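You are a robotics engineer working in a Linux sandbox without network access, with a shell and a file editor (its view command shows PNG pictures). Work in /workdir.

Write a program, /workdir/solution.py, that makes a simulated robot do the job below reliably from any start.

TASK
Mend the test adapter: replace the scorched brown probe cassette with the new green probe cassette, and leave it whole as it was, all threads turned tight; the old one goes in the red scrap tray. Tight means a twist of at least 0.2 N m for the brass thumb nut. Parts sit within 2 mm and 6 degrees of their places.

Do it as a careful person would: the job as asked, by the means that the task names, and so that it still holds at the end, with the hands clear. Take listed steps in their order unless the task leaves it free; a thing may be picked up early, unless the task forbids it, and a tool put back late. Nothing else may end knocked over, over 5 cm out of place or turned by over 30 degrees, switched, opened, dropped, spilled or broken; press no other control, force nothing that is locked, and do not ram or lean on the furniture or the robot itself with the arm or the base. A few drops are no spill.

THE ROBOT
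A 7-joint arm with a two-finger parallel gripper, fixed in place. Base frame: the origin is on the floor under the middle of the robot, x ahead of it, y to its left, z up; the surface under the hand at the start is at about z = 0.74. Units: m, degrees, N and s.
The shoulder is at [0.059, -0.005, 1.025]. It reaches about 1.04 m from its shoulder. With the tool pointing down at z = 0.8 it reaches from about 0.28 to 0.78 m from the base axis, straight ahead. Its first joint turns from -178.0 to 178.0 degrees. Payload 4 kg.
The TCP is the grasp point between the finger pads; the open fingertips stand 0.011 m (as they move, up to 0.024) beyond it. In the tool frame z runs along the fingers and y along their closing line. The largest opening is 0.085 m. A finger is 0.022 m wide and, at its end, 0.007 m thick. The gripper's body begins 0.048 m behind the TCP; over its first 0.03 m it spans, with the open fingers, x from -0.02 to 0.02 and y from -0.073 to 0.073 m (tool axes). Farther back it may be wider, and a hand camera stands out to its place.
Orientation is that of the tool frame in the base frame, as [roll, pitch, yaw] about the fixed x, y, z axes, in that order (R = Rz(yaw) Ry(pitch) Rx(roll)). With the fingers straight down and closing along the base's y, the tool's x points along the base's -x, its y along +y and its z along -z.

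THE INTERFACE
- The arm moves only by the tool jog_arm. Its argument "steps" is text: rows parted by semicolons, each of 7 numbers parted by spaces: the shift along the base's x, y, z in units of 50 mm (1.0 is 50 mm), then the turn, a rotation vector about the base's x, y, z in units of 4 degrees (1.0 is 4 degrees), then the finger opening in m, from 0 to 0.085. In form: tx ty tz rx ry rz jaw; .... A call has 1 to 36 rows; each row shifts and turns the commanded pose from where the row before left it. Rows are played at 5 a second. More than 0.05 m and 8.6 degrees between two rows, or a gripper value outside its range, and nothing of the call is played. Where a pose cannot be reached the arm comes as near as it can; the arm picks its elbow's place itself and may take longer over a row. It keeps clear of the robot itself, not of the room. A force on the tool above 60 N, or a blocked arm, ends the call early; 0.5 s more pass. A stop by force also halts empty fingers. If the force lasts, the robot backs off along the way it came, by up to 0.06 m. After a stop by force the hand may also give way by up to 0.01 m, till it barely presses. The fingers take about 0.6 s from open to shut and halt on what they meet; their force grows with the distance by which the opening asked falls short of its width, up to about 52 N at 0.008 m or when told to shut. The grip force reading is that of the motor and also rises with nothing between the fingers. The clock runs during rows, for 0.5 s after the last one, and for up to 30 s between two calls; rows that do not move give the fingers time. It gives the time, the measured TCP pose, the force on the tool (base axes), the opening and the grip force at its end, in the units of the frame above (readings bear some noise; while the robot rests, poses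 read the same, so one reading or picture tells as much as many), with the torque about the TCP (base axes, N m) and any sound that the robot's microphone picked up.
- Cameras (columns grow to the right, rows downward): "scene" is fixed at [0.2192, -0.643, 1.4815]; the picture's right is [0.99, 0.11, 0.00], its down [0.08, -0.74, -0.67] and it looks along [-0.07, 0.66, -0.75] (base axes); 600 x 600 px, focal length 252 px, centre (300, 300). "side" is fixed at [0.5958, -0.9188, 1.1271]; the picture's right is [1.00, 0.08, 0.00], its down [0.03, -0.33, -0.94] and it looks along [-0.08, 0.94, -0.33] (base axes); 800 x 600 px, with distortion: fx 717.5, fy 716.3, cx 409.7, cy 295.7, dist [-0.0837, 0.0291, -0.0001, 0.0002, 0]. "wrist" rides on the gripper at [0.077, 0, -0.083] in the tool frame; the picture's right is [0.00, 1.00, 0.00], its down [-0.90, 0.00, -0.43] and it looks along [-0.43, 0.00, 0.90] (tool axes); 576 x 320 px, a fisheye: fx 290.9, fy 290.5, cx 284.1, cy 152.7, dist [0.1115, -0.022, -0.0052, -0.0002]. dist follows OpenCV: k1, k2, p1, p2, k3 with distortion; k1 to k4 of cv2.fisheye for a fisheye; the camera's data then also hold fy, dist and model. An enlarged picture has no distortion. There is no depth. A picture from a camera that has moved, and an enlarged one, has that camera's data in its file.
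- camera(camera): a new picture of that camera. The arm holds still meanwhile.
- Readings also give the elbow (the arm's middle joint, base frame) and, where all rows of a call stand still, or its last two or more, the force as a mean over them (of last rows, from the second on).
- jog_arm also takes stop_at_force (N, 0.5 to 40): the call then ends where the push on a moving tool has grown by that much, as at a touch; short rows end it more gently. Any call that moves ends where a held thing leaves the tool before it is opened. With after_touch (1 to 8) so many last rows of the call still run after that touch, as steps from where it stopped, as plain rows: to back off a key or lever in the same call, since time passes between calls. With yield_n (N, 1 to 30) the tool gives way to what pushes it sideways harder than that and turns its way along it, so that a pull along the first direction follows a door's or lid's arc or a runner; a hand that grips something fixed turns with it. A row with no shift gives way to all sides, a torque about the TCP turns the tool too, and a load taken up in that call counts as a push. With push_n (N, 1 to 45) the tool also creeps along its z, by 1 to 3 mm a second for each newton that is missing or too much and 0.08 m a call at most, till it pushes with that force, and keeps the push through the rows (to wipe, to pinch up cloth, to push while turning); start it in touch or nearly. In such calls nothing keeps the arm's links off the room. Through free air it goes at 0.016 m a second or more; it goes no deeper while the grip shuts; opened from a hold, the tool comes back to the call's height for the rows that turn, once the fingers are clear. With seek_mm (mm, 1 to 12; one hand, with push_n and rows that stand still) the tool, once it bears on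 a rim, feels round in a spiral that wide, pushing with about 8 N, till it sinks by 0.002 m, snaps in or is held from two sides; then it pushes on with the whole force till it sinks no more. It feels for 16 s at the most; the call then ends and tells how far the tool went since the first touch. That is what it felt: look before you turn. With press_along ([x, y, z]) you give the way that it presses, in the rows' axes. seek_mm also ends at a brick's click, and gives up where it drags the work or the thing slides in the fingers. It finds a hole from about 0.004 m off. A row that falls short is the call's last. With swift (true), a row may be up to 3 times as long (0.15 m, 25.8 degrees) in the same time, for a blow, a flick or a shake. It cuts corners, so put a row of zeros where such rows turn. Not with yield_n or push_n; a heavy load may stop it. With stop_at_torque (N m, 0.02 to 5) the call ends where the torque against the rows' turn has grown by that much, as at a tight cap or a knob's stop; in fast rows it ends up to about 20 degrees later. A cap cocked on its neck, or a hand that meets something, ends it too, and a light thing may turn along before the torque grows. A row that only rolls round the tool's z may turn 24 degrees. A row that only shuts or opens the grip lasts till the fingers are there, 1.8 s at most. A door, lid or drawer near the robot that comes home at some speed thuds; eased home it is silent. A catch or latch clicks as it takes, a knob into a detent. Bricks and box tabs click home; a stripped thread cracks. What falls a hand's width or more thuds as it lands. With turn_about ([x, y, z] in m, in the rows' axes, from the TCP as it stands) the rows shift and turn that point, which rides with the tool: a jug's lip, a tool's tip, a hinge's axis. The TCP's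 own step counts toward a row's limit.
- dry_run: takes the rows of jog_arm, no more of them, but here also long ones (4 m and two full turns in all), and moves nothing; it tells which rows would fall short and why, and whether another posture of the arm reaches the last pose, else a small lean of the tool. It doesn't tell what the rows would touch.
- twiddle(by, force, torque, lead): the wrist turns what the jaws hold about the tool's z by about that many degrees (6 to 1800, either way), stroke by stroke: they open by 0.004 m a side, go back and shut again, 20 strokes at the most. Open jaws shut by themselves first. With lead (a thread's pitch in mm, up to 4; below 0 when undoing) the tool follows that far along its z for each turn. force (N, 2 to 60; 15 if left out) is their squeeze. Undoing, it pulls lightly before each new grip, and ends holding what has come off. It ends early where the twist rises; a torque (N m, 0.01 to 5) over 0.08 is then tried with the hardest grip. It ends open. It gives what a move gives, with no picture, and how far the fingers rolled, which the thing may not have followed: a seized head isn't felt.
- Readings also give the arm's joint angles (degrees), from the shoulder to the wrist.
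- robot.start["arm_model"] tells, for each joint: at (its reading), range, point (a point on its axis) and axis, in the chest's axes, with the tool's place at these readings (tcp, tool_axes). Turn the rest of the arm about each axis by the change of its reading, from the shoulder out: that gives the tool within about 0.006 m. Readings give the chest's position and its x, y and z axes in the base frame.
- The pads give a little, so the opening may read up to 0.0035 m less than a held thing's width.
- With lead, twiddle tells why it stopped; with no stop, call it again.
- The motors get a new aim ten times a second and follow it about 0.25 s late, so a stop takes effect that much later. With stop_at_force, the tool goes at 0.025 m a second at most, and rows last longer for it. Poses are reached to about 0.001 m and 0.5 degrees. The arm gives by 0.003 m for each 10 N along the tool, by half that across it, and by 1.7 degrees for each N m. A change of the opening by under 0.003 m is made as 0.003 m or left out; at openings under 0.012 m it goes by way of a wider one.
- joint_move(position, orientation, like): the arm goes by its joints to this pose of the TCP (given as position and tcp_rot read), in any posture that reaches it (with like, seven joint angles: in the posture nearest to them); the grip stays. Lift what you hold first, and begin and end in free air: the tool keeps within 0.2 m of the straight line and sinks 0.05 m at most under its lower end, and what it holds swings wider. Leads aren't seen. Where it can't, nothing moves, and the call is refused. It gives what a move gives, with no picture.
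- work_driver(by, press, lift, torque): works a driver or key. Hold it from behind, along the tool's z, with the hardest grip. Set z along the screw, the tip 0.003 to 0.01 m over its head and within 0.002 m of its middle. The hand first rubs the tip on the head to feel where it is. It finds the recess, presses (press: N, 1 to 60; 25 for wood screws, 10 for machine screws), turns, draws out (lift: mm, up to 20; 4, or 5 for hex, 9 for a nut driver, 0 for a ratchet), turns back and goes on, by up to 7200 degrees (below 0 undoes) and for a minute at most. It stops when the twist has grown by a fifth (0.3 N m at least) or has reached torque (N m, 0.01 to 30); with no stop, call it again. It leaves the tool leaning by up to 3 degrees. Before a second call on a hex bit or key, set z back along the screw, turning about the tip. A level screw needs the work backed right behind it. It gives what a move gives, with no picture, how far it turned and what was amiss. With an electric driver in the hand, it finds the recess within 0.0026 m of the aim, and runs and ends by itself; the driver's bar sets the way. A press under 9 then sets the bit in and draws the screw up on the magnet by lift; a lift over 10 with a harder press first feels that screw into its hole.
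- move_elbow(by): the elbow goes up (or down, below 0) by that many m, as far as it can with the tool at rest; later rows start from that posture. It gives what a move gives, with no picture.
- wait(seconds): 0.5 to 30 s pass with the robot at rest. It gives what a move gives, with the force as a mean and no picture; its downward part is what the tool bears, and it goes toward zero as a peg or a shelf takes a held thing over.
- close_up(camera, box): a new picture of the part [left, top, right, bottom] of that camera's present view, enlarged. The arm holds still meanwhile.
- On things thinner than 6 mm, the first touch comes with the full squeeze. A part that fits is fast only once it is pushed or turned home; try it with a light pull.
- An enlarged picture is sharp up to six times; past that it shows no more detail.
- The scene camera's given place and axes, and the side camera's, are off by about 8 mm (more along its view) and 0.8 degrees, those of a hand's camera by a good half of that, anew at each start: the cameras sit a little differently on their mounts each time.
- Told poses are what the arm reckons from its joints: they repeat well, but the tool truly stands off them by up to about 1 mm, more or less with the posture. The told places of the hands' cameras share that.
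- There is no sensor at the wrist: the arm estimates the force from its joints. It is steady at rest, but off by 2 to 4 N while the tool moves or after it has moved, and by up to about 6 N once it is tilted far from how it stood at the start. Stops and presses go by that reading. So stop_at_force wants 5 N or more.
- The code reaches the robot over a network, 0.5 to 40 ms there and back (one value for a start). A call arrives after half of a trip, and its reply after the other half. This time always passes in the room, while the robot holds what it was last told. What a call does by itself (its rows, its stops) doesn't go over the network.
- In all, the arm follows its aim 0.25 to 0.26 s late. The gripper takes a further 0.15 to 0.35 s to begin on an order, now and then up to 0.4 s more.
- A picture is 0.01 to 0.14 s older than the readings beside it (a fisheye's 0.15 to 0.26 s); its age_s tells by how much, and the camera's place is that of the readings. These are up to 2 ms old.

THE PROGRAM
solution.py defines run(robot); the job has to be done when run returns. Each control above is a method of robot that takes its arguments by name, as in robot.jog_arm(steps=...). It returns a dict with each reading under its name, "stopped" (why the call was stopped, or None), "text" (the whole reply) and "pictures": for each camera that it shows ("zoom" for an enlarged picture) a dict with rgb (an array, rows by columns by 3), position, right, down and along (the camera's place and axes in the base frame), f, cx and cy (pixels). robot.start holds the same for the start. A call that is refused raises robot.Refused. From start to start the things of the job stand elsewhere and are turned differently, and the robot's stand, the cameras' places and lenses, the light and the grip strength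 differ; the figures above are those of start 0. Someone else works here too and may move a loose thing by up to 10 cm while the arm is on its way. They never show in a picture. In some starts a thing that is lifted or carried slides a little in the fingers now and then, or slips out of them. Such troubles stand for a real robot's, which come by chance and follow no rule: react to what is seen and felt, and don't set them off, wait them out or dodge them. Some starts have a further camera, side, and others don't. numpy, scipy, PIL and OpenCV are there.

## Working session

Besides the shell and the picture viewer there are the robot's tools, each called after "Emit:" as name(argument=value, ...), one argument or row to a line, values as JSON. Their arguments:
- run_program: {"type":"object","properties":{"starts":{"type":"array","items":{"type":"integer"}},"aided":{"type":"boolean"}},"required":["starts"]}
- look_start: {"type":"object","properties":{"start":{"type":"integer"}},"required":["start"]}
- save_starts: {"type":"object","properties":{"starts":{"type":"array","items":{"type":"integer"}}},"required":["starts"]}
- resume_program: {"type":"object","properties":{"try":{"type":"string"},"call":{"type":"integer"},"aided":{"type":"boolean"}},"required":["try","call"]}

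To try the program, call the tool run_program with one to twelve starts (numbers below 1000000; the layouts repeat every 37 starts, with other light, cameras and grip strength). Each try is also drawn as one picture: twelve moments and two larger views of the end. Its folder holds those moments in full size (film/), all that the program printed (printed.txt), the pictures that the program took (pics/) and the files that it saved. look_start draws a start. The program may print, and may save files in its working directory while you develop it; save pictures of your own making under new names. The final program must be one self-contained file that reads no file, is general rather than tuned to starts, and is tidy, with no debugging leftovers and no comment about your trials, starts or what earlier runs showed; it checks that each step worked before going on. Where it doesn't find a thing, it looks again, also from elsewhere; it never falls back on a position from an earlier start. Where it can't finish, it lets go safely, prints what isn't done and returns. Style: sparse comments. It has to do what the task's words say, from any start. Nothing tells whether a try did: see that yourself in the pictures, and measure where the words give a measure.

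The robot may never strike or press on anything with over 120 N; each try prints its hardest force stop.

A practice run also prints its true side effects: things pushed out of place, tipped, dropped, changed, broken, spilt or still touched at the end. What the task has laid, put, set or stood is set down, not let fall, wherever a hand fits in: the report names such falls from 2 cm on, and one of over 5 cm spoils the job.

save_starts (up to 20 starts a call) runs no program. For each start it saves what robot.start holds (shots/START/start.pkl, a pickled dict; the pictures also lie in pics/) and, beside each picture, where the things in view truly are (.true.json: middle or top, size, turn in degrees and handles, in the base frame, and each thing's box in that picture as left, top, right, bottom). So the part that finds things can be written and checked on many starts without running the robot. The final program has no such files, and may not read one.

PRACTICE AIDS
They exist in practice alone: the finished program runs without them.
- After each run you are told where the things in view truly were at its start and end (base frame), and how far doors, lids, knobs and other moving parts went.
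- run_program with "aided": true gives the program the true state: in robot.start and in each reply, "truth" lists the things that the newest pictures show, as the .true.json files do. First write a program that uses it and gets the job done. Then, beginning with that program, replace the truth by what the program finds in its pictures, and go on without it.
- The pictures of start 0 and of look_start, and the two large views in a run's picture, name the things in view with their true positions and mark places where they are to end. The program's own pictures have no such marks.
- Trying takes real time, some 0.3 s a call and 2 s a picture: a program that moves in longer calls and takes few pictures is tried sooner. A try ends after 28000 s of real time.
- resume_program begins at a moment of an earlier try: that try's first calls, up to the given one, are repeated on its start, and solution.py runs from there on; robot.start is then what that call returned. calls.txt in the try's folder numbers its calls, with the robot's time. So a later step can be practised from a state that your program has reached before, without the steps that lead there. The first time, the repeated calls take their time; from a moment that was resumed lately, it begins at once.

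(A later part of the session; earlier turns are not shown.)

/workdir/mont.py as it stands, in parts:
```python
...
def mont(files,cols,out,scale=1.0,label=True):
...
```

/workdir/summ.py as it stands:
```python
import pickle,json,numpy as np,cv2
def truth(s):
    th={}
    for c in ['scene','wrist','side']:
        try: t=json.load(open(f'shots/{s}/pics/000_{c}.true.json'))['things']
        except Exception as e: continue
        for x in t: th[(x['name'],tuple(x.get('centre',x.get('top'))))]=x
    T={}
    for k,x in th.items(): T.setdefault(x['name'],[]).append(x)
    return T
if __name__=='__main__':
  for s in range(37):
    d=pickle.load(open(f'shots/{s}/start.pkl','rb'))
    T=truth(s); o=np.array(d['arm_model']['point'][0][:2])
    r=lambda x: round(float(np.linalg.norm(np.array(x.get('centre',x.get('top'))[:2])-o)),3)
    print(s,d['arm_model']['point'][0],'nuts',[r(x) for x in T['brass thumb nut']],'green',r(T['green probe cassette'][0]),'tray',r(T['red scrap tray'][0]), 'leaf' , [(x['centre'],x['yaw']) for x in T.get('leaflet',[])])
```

View /workdir/start0/pics/000_scene.png

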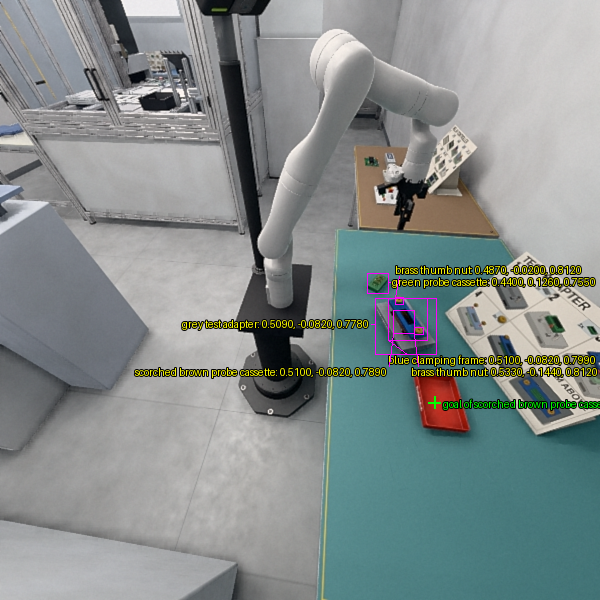

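```bash
cd /workdir && cat mont.py && python3 summ.py | cut -c1-200 && python3 -c "
import pickle,cv2
from mont import mont
ims=[]
for s in range(0,37):
    d=pickle.load(open(f'shots/{s}/start.pkl','rb'))
    ims.append(d['pictures']['wrist']['rgb'][:,:,::-1].copy())
mont(ims,5,'tmp/a.png',0.6)
print(d.keys()); print({k:(v if k!='rgb' else v.shape) for k,v in d['pictures']['wrist'].items()}); print(d['arm_model'])
"
```

```text
import cv2,numpy as np,sys
def mont(files,cols,out,scale=1.0,label=True):
    ims=[cv2.imread(f) if isinstance(f,str) else f for f in files]
    h=max(i.shape[0] for i in ims);w=max(i.shape[1] for i in ims)
    rows=(len(ims)+cols-1)//cols
    M=np.zeros((rows*h,cols*w,3),np.uint8)
    for k,i in enumerate(ims):
        r,c=divmod(k,cols); M[r*h:r*h+i.shape[0],c*w:c*w+i.shape[1]]=i
        if label: cv2.putText(M,(files[k][-28:] if isinstance(files[k],str) else str(k)),(c*w+4,r*h+16),0,0.5,(255,0,255),1)
    if scale!=1: M=cv2.resize(M,None,fx=scale,fy=scale,interpolation=cv2.INTER_AREA if scale<1 else cv2.INTER_CUBIC)
    cv2.imwrite(out,M)
if __name__=='__main__':
    mont(sys.argv[4:],int(sys.argv[2]),sys.argv[1],float(sys.argv[3]))
0 [0.06, 0.0, -0.1284] nuts [0.427, 0.494] green 0.4 tray 0.617 leaf []
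1 [0.06, 0.0, -0.1284] nuts [0.614, 0.523] green 0.504 tray 0.591 leaf []
2 [0.06, 0.0, -0.1284] nuts [0.701, 0.617] green 0.734 tray 0.773 leaf []
3 [0.06, 0.0, -0.1284] nuts [0.601, 0.506] green 0.667 tray 0.568 leaf []
4 [0.06, 0.0, -0.1284] nuts [0.596, 0.66] green 0.65 tray 0.591 leaf []
5 [0.06, 0.0, -0.1284] nuts [0.614, 0.718] green 0.55 tray 0.633 leaf []
6 [0.06, 0.0, -0.1284] nuts [0.567, 0.606] green 0.711 tray 0.746 leaf []
7 [0.06, 0.0, -0.1284] nuts [0.698, 0.692] green 0.494 tray 0.663 leaf []
8 [0.06, 0.0, -0.1284] nuts [0.456, 0.514] green 0.681 tray 0.549 leaf []
9 [0.06, 0.0, -0.1284] nuts [0.709, 0.727] green 0.688 tray 0.504 leaf []
10 [0.06, 0.0, -0.1284] nuts [0.543, 0.636] green 0.566 tray 0.615 leaf []
11 [0.06, 0.0, -0.1284] nuts [0.704, 0.673] green 0.387 tray 0.605 leaf []
12 [0.06, 0.0, -0.1284] nuts [0.474, 0.56] green 0.714 tray 0.722 leaf []
13 [0.06, 0.0, -0.1284] nuts [0.665, 0.709] green 0.531 tray 0.633 leaf []
14 [0.06, 0.0, -0.1284] nuts [0.692, 0.706] green 0.495 tray 0.654 leaf []
15 [0.06, 0.0, -0.1284] nuts [0.447, 0.512] green 0.499 tray 0.617 leaf [([0.811, -0.281, 0.873], -69.0)]
16 [0.06, 0.0, -0.1284] nuts [0.611, 0.552] green 0.737 tray 0.663 leaf []
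17 [0.06, 0.0, -0.1284] nuts [0.632, 0.657] green 0.739 tray 0.699 leaf []
18 [0.06, 0.0, -0.1284] nuts [0.411, 0.537] green 0.567 tray 0.617 leaf []
19 [0.06, 0.0, -0.1284] nuts [0.727, 0.624] green 0.544 tray 0.722 leaf []
20 [0.06, 0.0, -0.1284] nuts [0.613, 0.64] green 0.454 tray 0.744 leaf []
21 [0.06, 0.0, -0.1284] nuts [0.498, 0.568] green 0.761 tray 0.615 leaf []
22 [0.06, 0.0, -0.1284] nuts [0.647, 0.599] green 0.565 tray 0.633 leaf []
23 [0.06, 0.0, -0.1284] nuts [0.556, 0.652] green 0.824 tray 0.722 leaf []
24 [0.06, 0.0, -0.1284] nuts [0.609, 0.721] green 0.682 tray 0.79 leaf []
25 [0.06, 0.0, -0.1284] nuts [0.514, 0.436] green 0.724 tray 0.633 leaf []
26 [0.06, 0.0, -0.1284] nuts [0.694, 0.64] green 0.447 tray 0.679 leaf []
27 [0.06, 0.0, -0.1284] nuts [0.392, 0.464] green 0.451 tray 0.633 leaf []
28 [0.06, 0.0, -0.1284] nuts [0.676, 0.582] green 0.625 tray 0.699 leaf []
29 [0.06, 0.0, -0.1284] nuts [0.609, 0.586] green 0.766 tray 0.663 leaf []
30 [0.06, 0.0, -0.1284] nuts [0.378, 0.376] green 0.548 tray 0.568 leaf []
31 [0.06, 0.0, -0.1284] nuts [0.478, 0.451] green 0.525 tray 0.591 leaf [([0.842, -0.187, 0.873], -81.0)]
32 [0.06, 0.0, -0.1284] nuts [0.659, 0.747] green 0.685 tray 0.679 leaf []
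33 [0.06, 0.0, -0.1284] nuts [0.449, 0.533] green 0.501 tray 0.549 leaf []
34 [0.06, 0.0, -0.1284] nuts [0.642, 0.639] green 0.772 tray 0.615 leaf []
35 [0.06, 0.0, -0.1284] nuts [0.486, 0.482] green 0.682 tray 0.633 leaf []
36 [0.06, 0.0, -0.1284] nuts [0.584, 0.683] green 0.821 tray 0.71 leaf []
dict_keys(['stopped', 'text', 'time', 'position', 'tcp_rot', 'force', 'torque', 'gripper_width', 'finger_force', 'joint angles', 'elbow', 'chest position', 'chest axes', 'pictures', 'arm_model'])
{'position': array([0.3524, 0.1656, 1.1378]), 'right': array([ 1.5e-03,  1.0e+00, -1.0e-04]), 'down': array([ 0.9021, -0.0013,  0.4315]), 'along': array([ 4.315e-01, -7.000e-04, -9.021e-01]), 'f': 290.9, 'cx': 284.1, 'cy': 152.7, 'fy': 290.5, 'dist': array([ 0.1115, -0.022 , -0.0052, -0.0002]), 'model': 'fisheye', 'age_s': 0.186, 'rgb': (320, 576, 3)}
{'at': [-1.83, 16.58, -34.31, 88.62, 9.47, 77.74, 146.6], 'range': [[-175.0, 175.0], [-126.0, 126.0], [-175.0, 175.0], [2.0, 145.0], [-175.0, 175.0], [-117.0, 117.0], [-175.0, 175.0]], 'point': [[0.06, 0.0, -0.1284], [0.0598, -0.0054, 0.0], [0.1196, -0.0137, 0.2016], [0.1764, -0.0102, 0.4043], [0.3432, 0.1073, 0.361], [0.4295, 0.1644, 0.3385], [0.4293, 0.1645, 0.171]], 'axis': [[0.0, 0.0, 1.0], [0.0319, 0.9995, 0.0], [-0.2853, 0.0091, -0.9584], [-0.5136, 0.8428, 0.1609], [-0.8158, -0.5378, 0.2126], [-0.5504, 0.8349, 0.0001], [0.0002, 0.0001, 1.0]], 'slides': [False, False, False, False, False, False, False], 'tcp': [0.4293, 0.1645, 0.029], 'tool_axes': [[-1.0, 0.0002, 0.0002], [0.0002, 1.0, -0.0001], [-0.0002, -0.0001, -1.0]]}
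```

View /workdir/tmp/a.png

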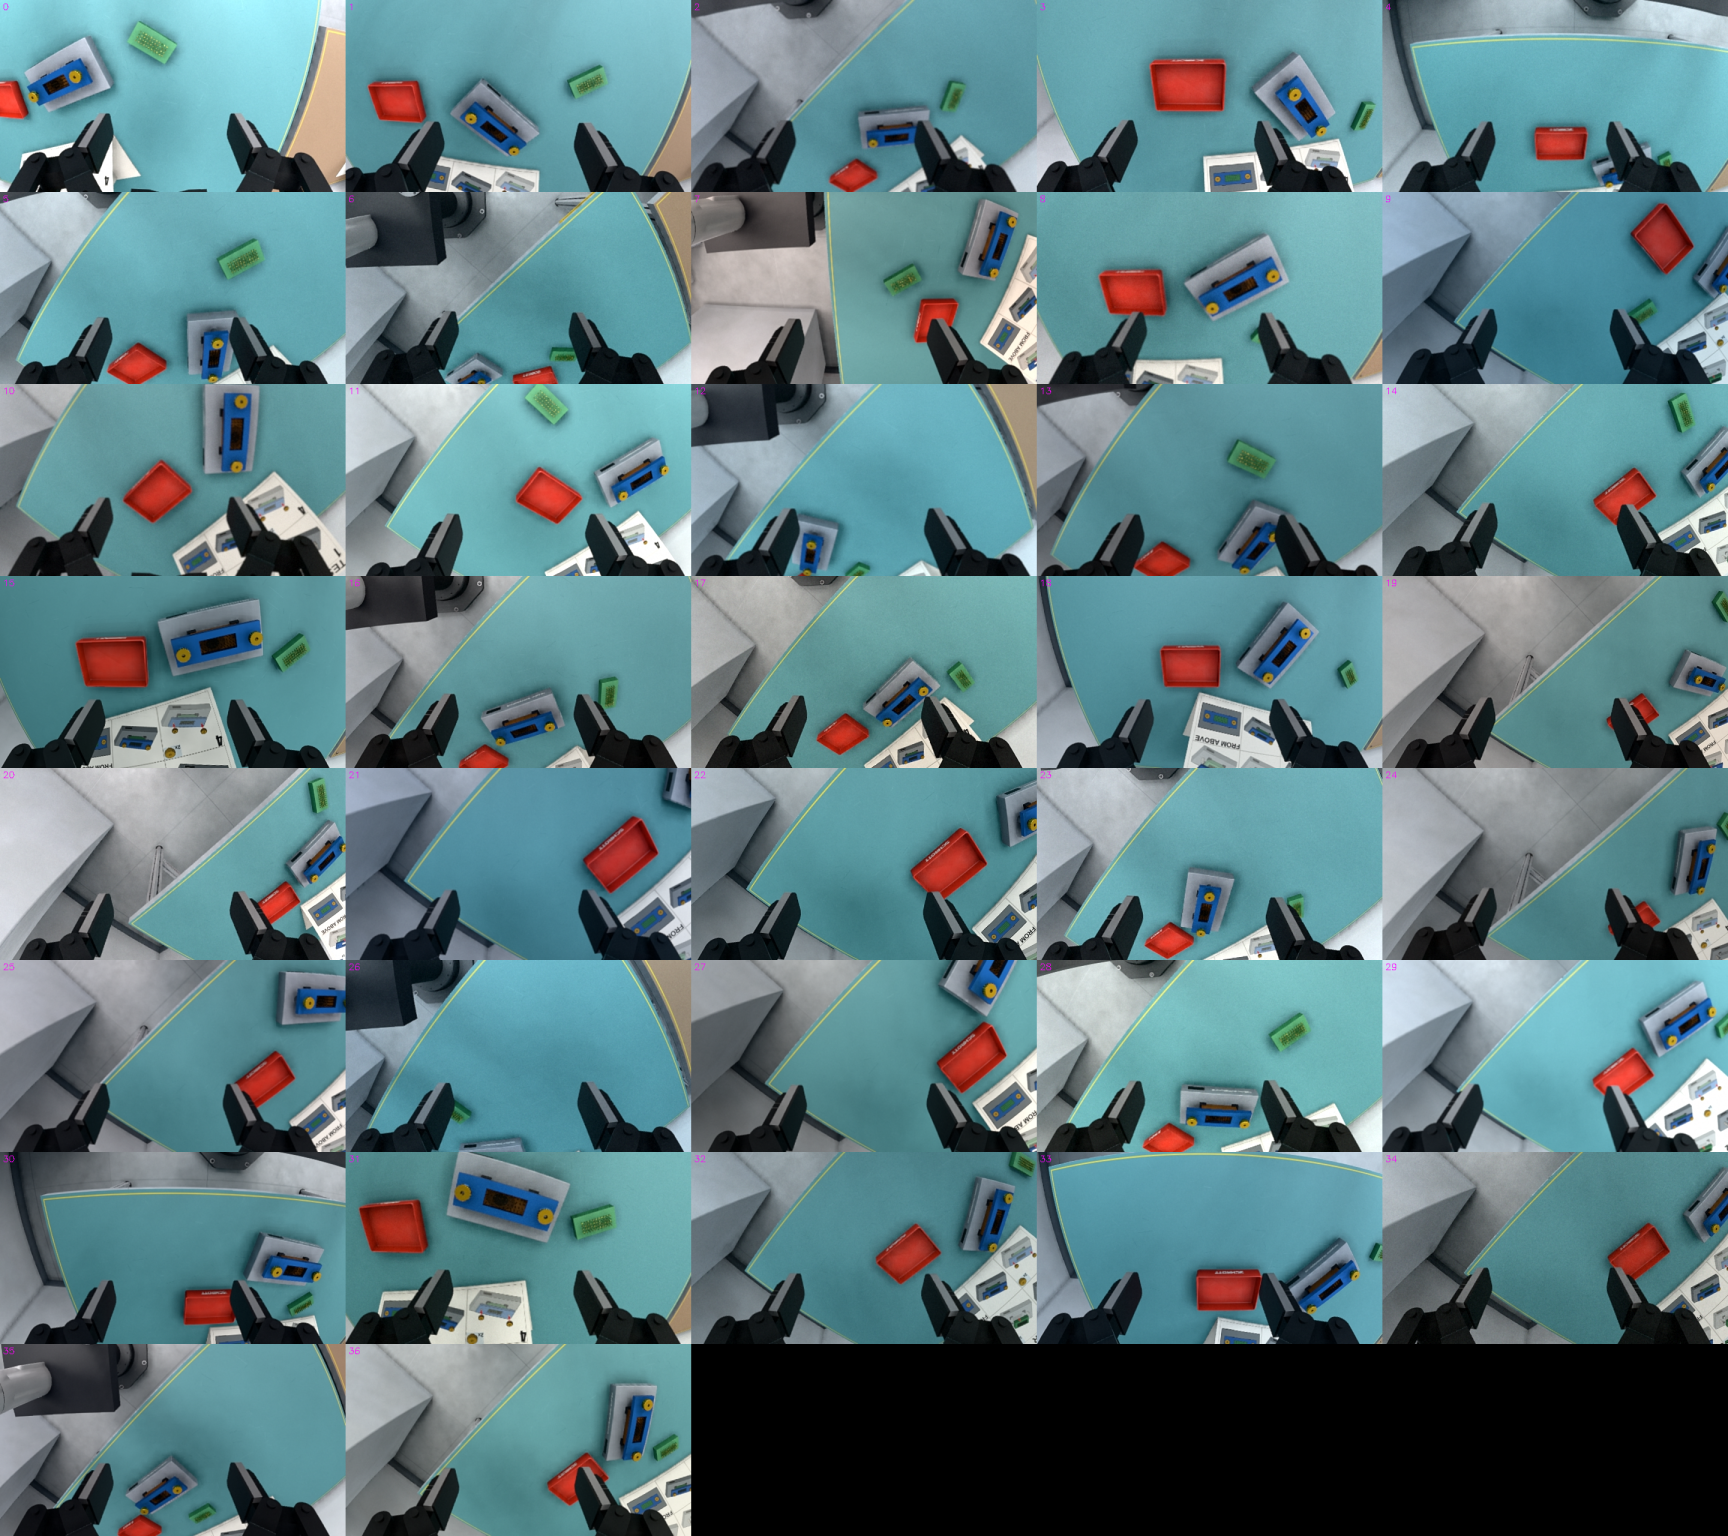

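```bash
cd /workdir && ls runs && grep -B1 -A2 twiddle runs/008_start1/log.txt | grep -v TRUTH | cut -c1-520 | head -40; python3 -c "
import pickle
S=pickle.load(open('runs/008_start0/shots.pkl','rb'))
print({k:(v if k!='rgb' else v.shape) for k,v in S[0]['pic'].items()})
"; grep -h "FORCE\|force on the tool" runs/008_start1/log.txt | head -3 | cut -c1-600; grep -h "left the tool" runs/*/log.txt | cut -c1-400
```

```text
003_start2
004_start0
005_start0
006_start1
006_start14
007_start0
007_start32
008_start0
008_start1
009_start1
twiddle {'by': -1800, 'force': 15, 'torque': 1.0, 'lead': -1.0} 125.2 [0.58, -0.0637, 0.8333] [-179.8, 0.1, -167.5] [0.8, 0.3, 0.8] [0.04, -0.02, -0.06] 0.0372 None [-33.5, 51.9, -49.1, 86.3, 42.8, 61.6, 166.8] {'fingers rolled': -920.0, 'strokes': 6}
twiddle {'by': -1800, 'force': 15, 'torque': 1.0, 'lead': -1.0} 195.0 [0.5794, -0.0641, 0.8354] [179.2, 0.4, -167.6] [-0.6, -1.0, 1.4] [0.23, -0.11, 0.01] 0.036 None [-34.2, 51.8, -49.2, 86.2, 41.6, 61.4, 168.1] {'fingers rolled': -720.0, 'strokes': 5}
twiddle {'by': -1800, 'force': 15, 'torque': 1.0, 'lead': -1.0} 280.1 [0.5789, -0.0646, 0.8365] [-179.8, -0.9, 60.8] [0.9, -0.9, 3.7] [0.22, 0.09, 0.03] 0.0364 it turns too hard, or the strokes slip, at about 0.62 N m [-17.4, 42.5, -16.2, 87.0, 12.6, 52.1, 58.3] {'fingers rolled': -563.0, 'strokes': 7}
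twiddle {'by': -1800, 'force': 15, 'torque': 1.0, 'lead': -1.0} 323.1 [0.5787, -0.0649, 0.8365] [179.8, -1.1, 62.2] [0.9, -1.5, 0.3] [0.42, 0.24, 0.04] 0.0376 it turns too hard, or the strokes slip, at about 0.59 N m [-17.7, 42.3, -16.5, 87.6, 12.9, 51.5, 59.4] {'fingers rolled': -142.0, 'strokes': 5}
twiddle {'by': -1800, 'force': 15, 'torque': 1.0, 'lead': -1.0} 388.1 [0.5789, -0.0653, 0.8428] [179.3, 0.9, -168.4] [-0.8, -2.8, 1.2] [0.59, -0.01, -0.02] 0.0248 it has come off its thread and is still held [-34.5, 50.7, -49.1, 86.4, 40.8, 61.2, 167.8] {'fingers rolled': -490.0, 'strokes': 7}
--
twiddle {'by': -1800, 'force': 15, 'torque': 1.0, 'lead': -1.0} 502.2 [0.673, 0.0287, 0.8328] [179.7, 0.5, -177.8] [1.1, -0.7, 2.7] [0.34, 0.05, 0.03] 0.036 None [-14.6, 58.1, -39.9, 64.1, 35.6, 68.7, 158.7] {'fingers rolled': -900.0, 'strokes': 6}
twiddle {'by': -1800, 'force': 15, 'torque': 1.0, 'lead': -1.0} 571.5 [0.6733, 0.0286, 0.8353] [179.9, -0.5, -177.9] [0.1, -1.8, 0.7] [0.3, 0.19, 0.01] 0.036 None [-13.6, 58.4, -38.9, 62.2, 34.4, 70.5, 159.6] {'fingers rolled': -720.0, 'strokes': 5}
twiddle {'by': -1800, 'force': 15, 'torque': 1.0, 'lead': -1.0} 641.3 [0.6734, 0.0287, 0.8371] [-179.5, -0.3, -178.1] [-0.7, -3.2, 1.1] [0.69, -0.02, 0.1] 0.036 None [-13.1, 57.8, -37.9, 62.5, 34.0, 70.2, 159.3] {'fingers rolled': -720.0, 'strokes': 5}
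twiddle {'by': -1800, 'force': 15, 'torque': 1.0, 'lead': -1.0} 719.5 [0.6732, 0.0286, 0.8389] [-180.0, 0.2, -178.7] [0.6, -1.4, 2.5] [0.36, 0.15, 0.04] 0.0369 None [-13.5, 57.3, -37.8, 63.2, 33.5, 69.3, 159.0] {'fingers rolled': -540.0, 'strokes': 6}
twiddle {'by': -1800, 'force': 15, 'torque': 1.0, 'lead': -1.0} 770.6 [0.6729, 0.0286, 0.8391] [179.7, -0.1, 33.8] [0.7, -2.0, 0.7] [0.36, 0.19, -0.04] 0.0376 it turns too hard, or the strokes slip, at about 0.59 N m [0.3, 51.9, -5.0, 64.1, 4.6, 64.0, 28.4] {'fingers rolled': -180.0, 'strokes': 5}
go [0.6729 0.0286 0.8641] -> 773.1 [0.6732, 0.0286, 0.8642] [179.7, -0.1, 33.8] [0.5, -2.2, 0.3] [0.47, 0.13, -0.03] 0.0248 43.5 None {}
--
twiddle {'by': 1800, 'force': 15, 'torque': 0.35, 'lead': 1.0} 1019.2 [0.5789, -0.0645, 0.8349] [179.6, 0.0, 152.8] [-0.3, -2.1, 0.6] [0.29, 0.04, -0.04] 0.0364 None [21.3, 49.7, 51.7, 88.9, -42.8, 62.7, -166.3] {'fingers rolled': 920.0, 'strokes': 6}
twiddle {'by': 1800, 'force': 15, 'torque': 0.35, 'lead': 1.0} 1093.1 [0.5788, -0.064, 0.8322] [-179.7, 0.4, 152.6] [-0.2, -1.5, 1.0] [0.36, 0.09, -0.09] 0.0372 None [22.1, 50.1, 52.1, 89.2, -42.8, 62.0, -166.8] {'fingers rolled': 900.0, 'strokes': 6}
twiddle {'by': 1800, 'force': 15, 'torque': 0.35, 'lead': 1.0} 1135.5 [0.5793, -0.0643, 0.8306] [180.0, 0.2, 160.0] [0.9, 0.5, 1.6] [0.11, 0.33, -0.05] 0.0369 the twist at the wrist rose to the torque asked for [20.9, 49.5, 50.0, 89.2, -41.7, 61.1, -160.0] {'fingers rolled': 347.0, 'strokes': 4}
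go [ 0.5793 -0.0643  0.8306] -> 1138.1 [0.5793, -0.0643, 0.8306] [180.0, 0.2, 160.0] [0.9, 0.4, 1.6] [0.11, 0.34, -0.04] 0.0448 0.0 None {}
go [ 0.5793 -0.0643  0.8706] -> 1139.0 [0.5791, -0.0645, 0.8708] [180.0, 0.3, 160.1] [0.1, -2.6, 0.9] [0.46, 0.1, -0.09] 0.0448 0.1 None {}
--
twiddle {'by': 1800, 'force': 15, 'torque': 0.35, 'lead': 1.0} 1238.3 [0.6727, 0.0287, 0.8339] [179.6, -0.5, -177.4] [1.2, -0.9, 0.8] [0.12, 0.23, -0.06] 0.0372 None [19.7, 56.4, 39.5, 64.6, -34.5, 70.6, -159.3] {'fingers rolled': 900.0, 'strokes': 6}
twiddle {'by': 1800, 'force': 15, 'torque': 0.35, 'lead': 1.0} 1311.6 [0.6728, 0.0286, 0.8327] [179.6, 0.0, -177.6] [0.1, -0.1, -0.4] [0.11, 0.18, 0.08] 0.0372 None [19.7, 56.0, 39.1, 65.4, -34.4, 69.5, -159.4] {'fingers rolled': 900.0, 'strokes': 6}
twiddle {'by': 1800, 'force': 15, 'torque': 0.35, 'lead': 1.0} 1362.0 [0.6731, 0.0285, 0.8311] [-179.8, 0.3, -24.8] [-0.4, -3.1, 1.0] [0.52, 0.13, 0.02] 0.0372 the twist at the wrist rose to the torque asked for [4.4, 52.4, 4.5, 64.2, -4.3, 63.7, -24.6] {'fingers rolled': 372.0, 'strokes': 5}
go [0.6731 0.0285 0.8311] -> 1364.0 [0.6731, 0.0285, 0.8311] [-179.8, 0.3, -24.8] [-0.4, -3.2, 1.0] [0.54, 0.11, 0.01] 0.0452 0.0 None {}
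go [0.6731 0.0285 0.8711] -> 1365.0 [0.6732, 0.0285, 0.8722] [-179.8, 0.3, -24.8] [-0.4, 0.2, 2.9] [0.14, 0.13, 0.03] 0.0452 0.0 None {}
{'position': array([ 0.4728, -0.1233,  0.985 ]), 'right': array([-0.7616,  0.648 , -0.0094]), 'down': array([0.583 , 0.6914, 0.4267]), 'along': array([ 0.283 ,  0.3195, -0.9043]), 'f': 443.6, 'cx': 288.0, 'cy': 272.3, 'age_s': 0.239, 'rgb': (576, 576, 3)}
go [0.6415 0.148  0.76  ] -> 402.8 [0.6411, 0.1485, 0.7665] [179.8, -0.3, 14.6] [-0.7, -1.0, 2.7] [0.29, -0.08, 0.13] 0.0248 43.6 stopped in row 13: the force on the tool changed by as much as was asked; the commanded pose now lies on the row's line, as far along as the tool got {'stopped in row 13': "the force on the tool changed by as much as was asked; the commanded pose now lies on the row's line, as far along as the tool got"}
go [ 0.4598 -0.012   0.76  ] -> 781.1 [0.4603, -0.0119, 0.7737] [179.9, 0.2, -1.6] [-0.3, -0.4, 1.7] [0.27, 0.17, 0.01] 0.0248 43.6 stopped in row 9: the force on the tool changed by as much as was asked; the commanded pose now lies on the row's line, as far along as the tool got {'stopped in row 9': "the force on the tool changed by as much as was asked; the commanded pose now lies on the row's line, as far along as the tool got"}
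go [0.5517 0.361  0.755 ] -> 805.5 [0.5523, 0.3609, 0.7619] [179.8, -0.2, 36.4] [1.1, -1.1, 0.8] [0.14, 0.34, -0.02] 0.054 43.5 stopped in row 12: the force on the tool changed by as much as was asked; the commanded pose now lies on the row's line, as far along as the tool got {'stopped in row 12': "the force on the tool changed by as much as was asked; the commanded pose now lies on the row's line, as far along as the tool got"}
go [ 0.6381 -0.1921  0.865 ] -> 536.1 [0.6384, -0.1915, 0.8653] [179.7, 0.1, -18.6] [-1.7, -1.3, -0.1] [0.11, -0.26, -0.21] 0.0 41.5 stopped in row 4: the held thing left the tool; the commanded pose is now the measured one {'stopped in row 4': 'the held thing left the tool; the commanded pose is now the measured one'}
go [0.3699 0.466  0.865 ] -> 578.4 [0.3702, 0.4668, 0.8027] [-179.9, -0.2, 56.1] [1.3, -0.2, -0.3] [-0.07, 0.22, -0.09] 0.0 36.8 stopped in row 1: the held thing left the tool; the commanded pose is now the measured one {'stopped in row 1': 'the held thing left the tool; the commanded pose is now the measured one'}
go [ 0.4869 -0.0198  0.8687] -> 482.0 [0.4868, -0.0196, 0.8666] [179.9, -0.1, -152.6] [-2.5, -0.2, 1.5] [-0.01, -0.45, -0.16] 0.0 39.7 stopped in row 4: the held thing left the tool; the commanded pose is now the measured one {'stopped in row 4': 'the held thing left the tool; the commanded pose is now the measured one'}
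go [ 0.5338 -0.1543  0.8179] -> 867.4 [0.5329, -0.1538, 0.8105] [-177.6, -1.0, -33.2] [-2.8, -0.7, 0.0] [-0.06, -0.48, -0.15] 0.0 37.5 stopped in row 3: the held thing left the tool; the commanded pose is now the measured one {'stops so far': '1, the hardest at 70 N', 'stopped in row 3': 'the held thing left the tool; the commanded pose is now the measured one'}
```

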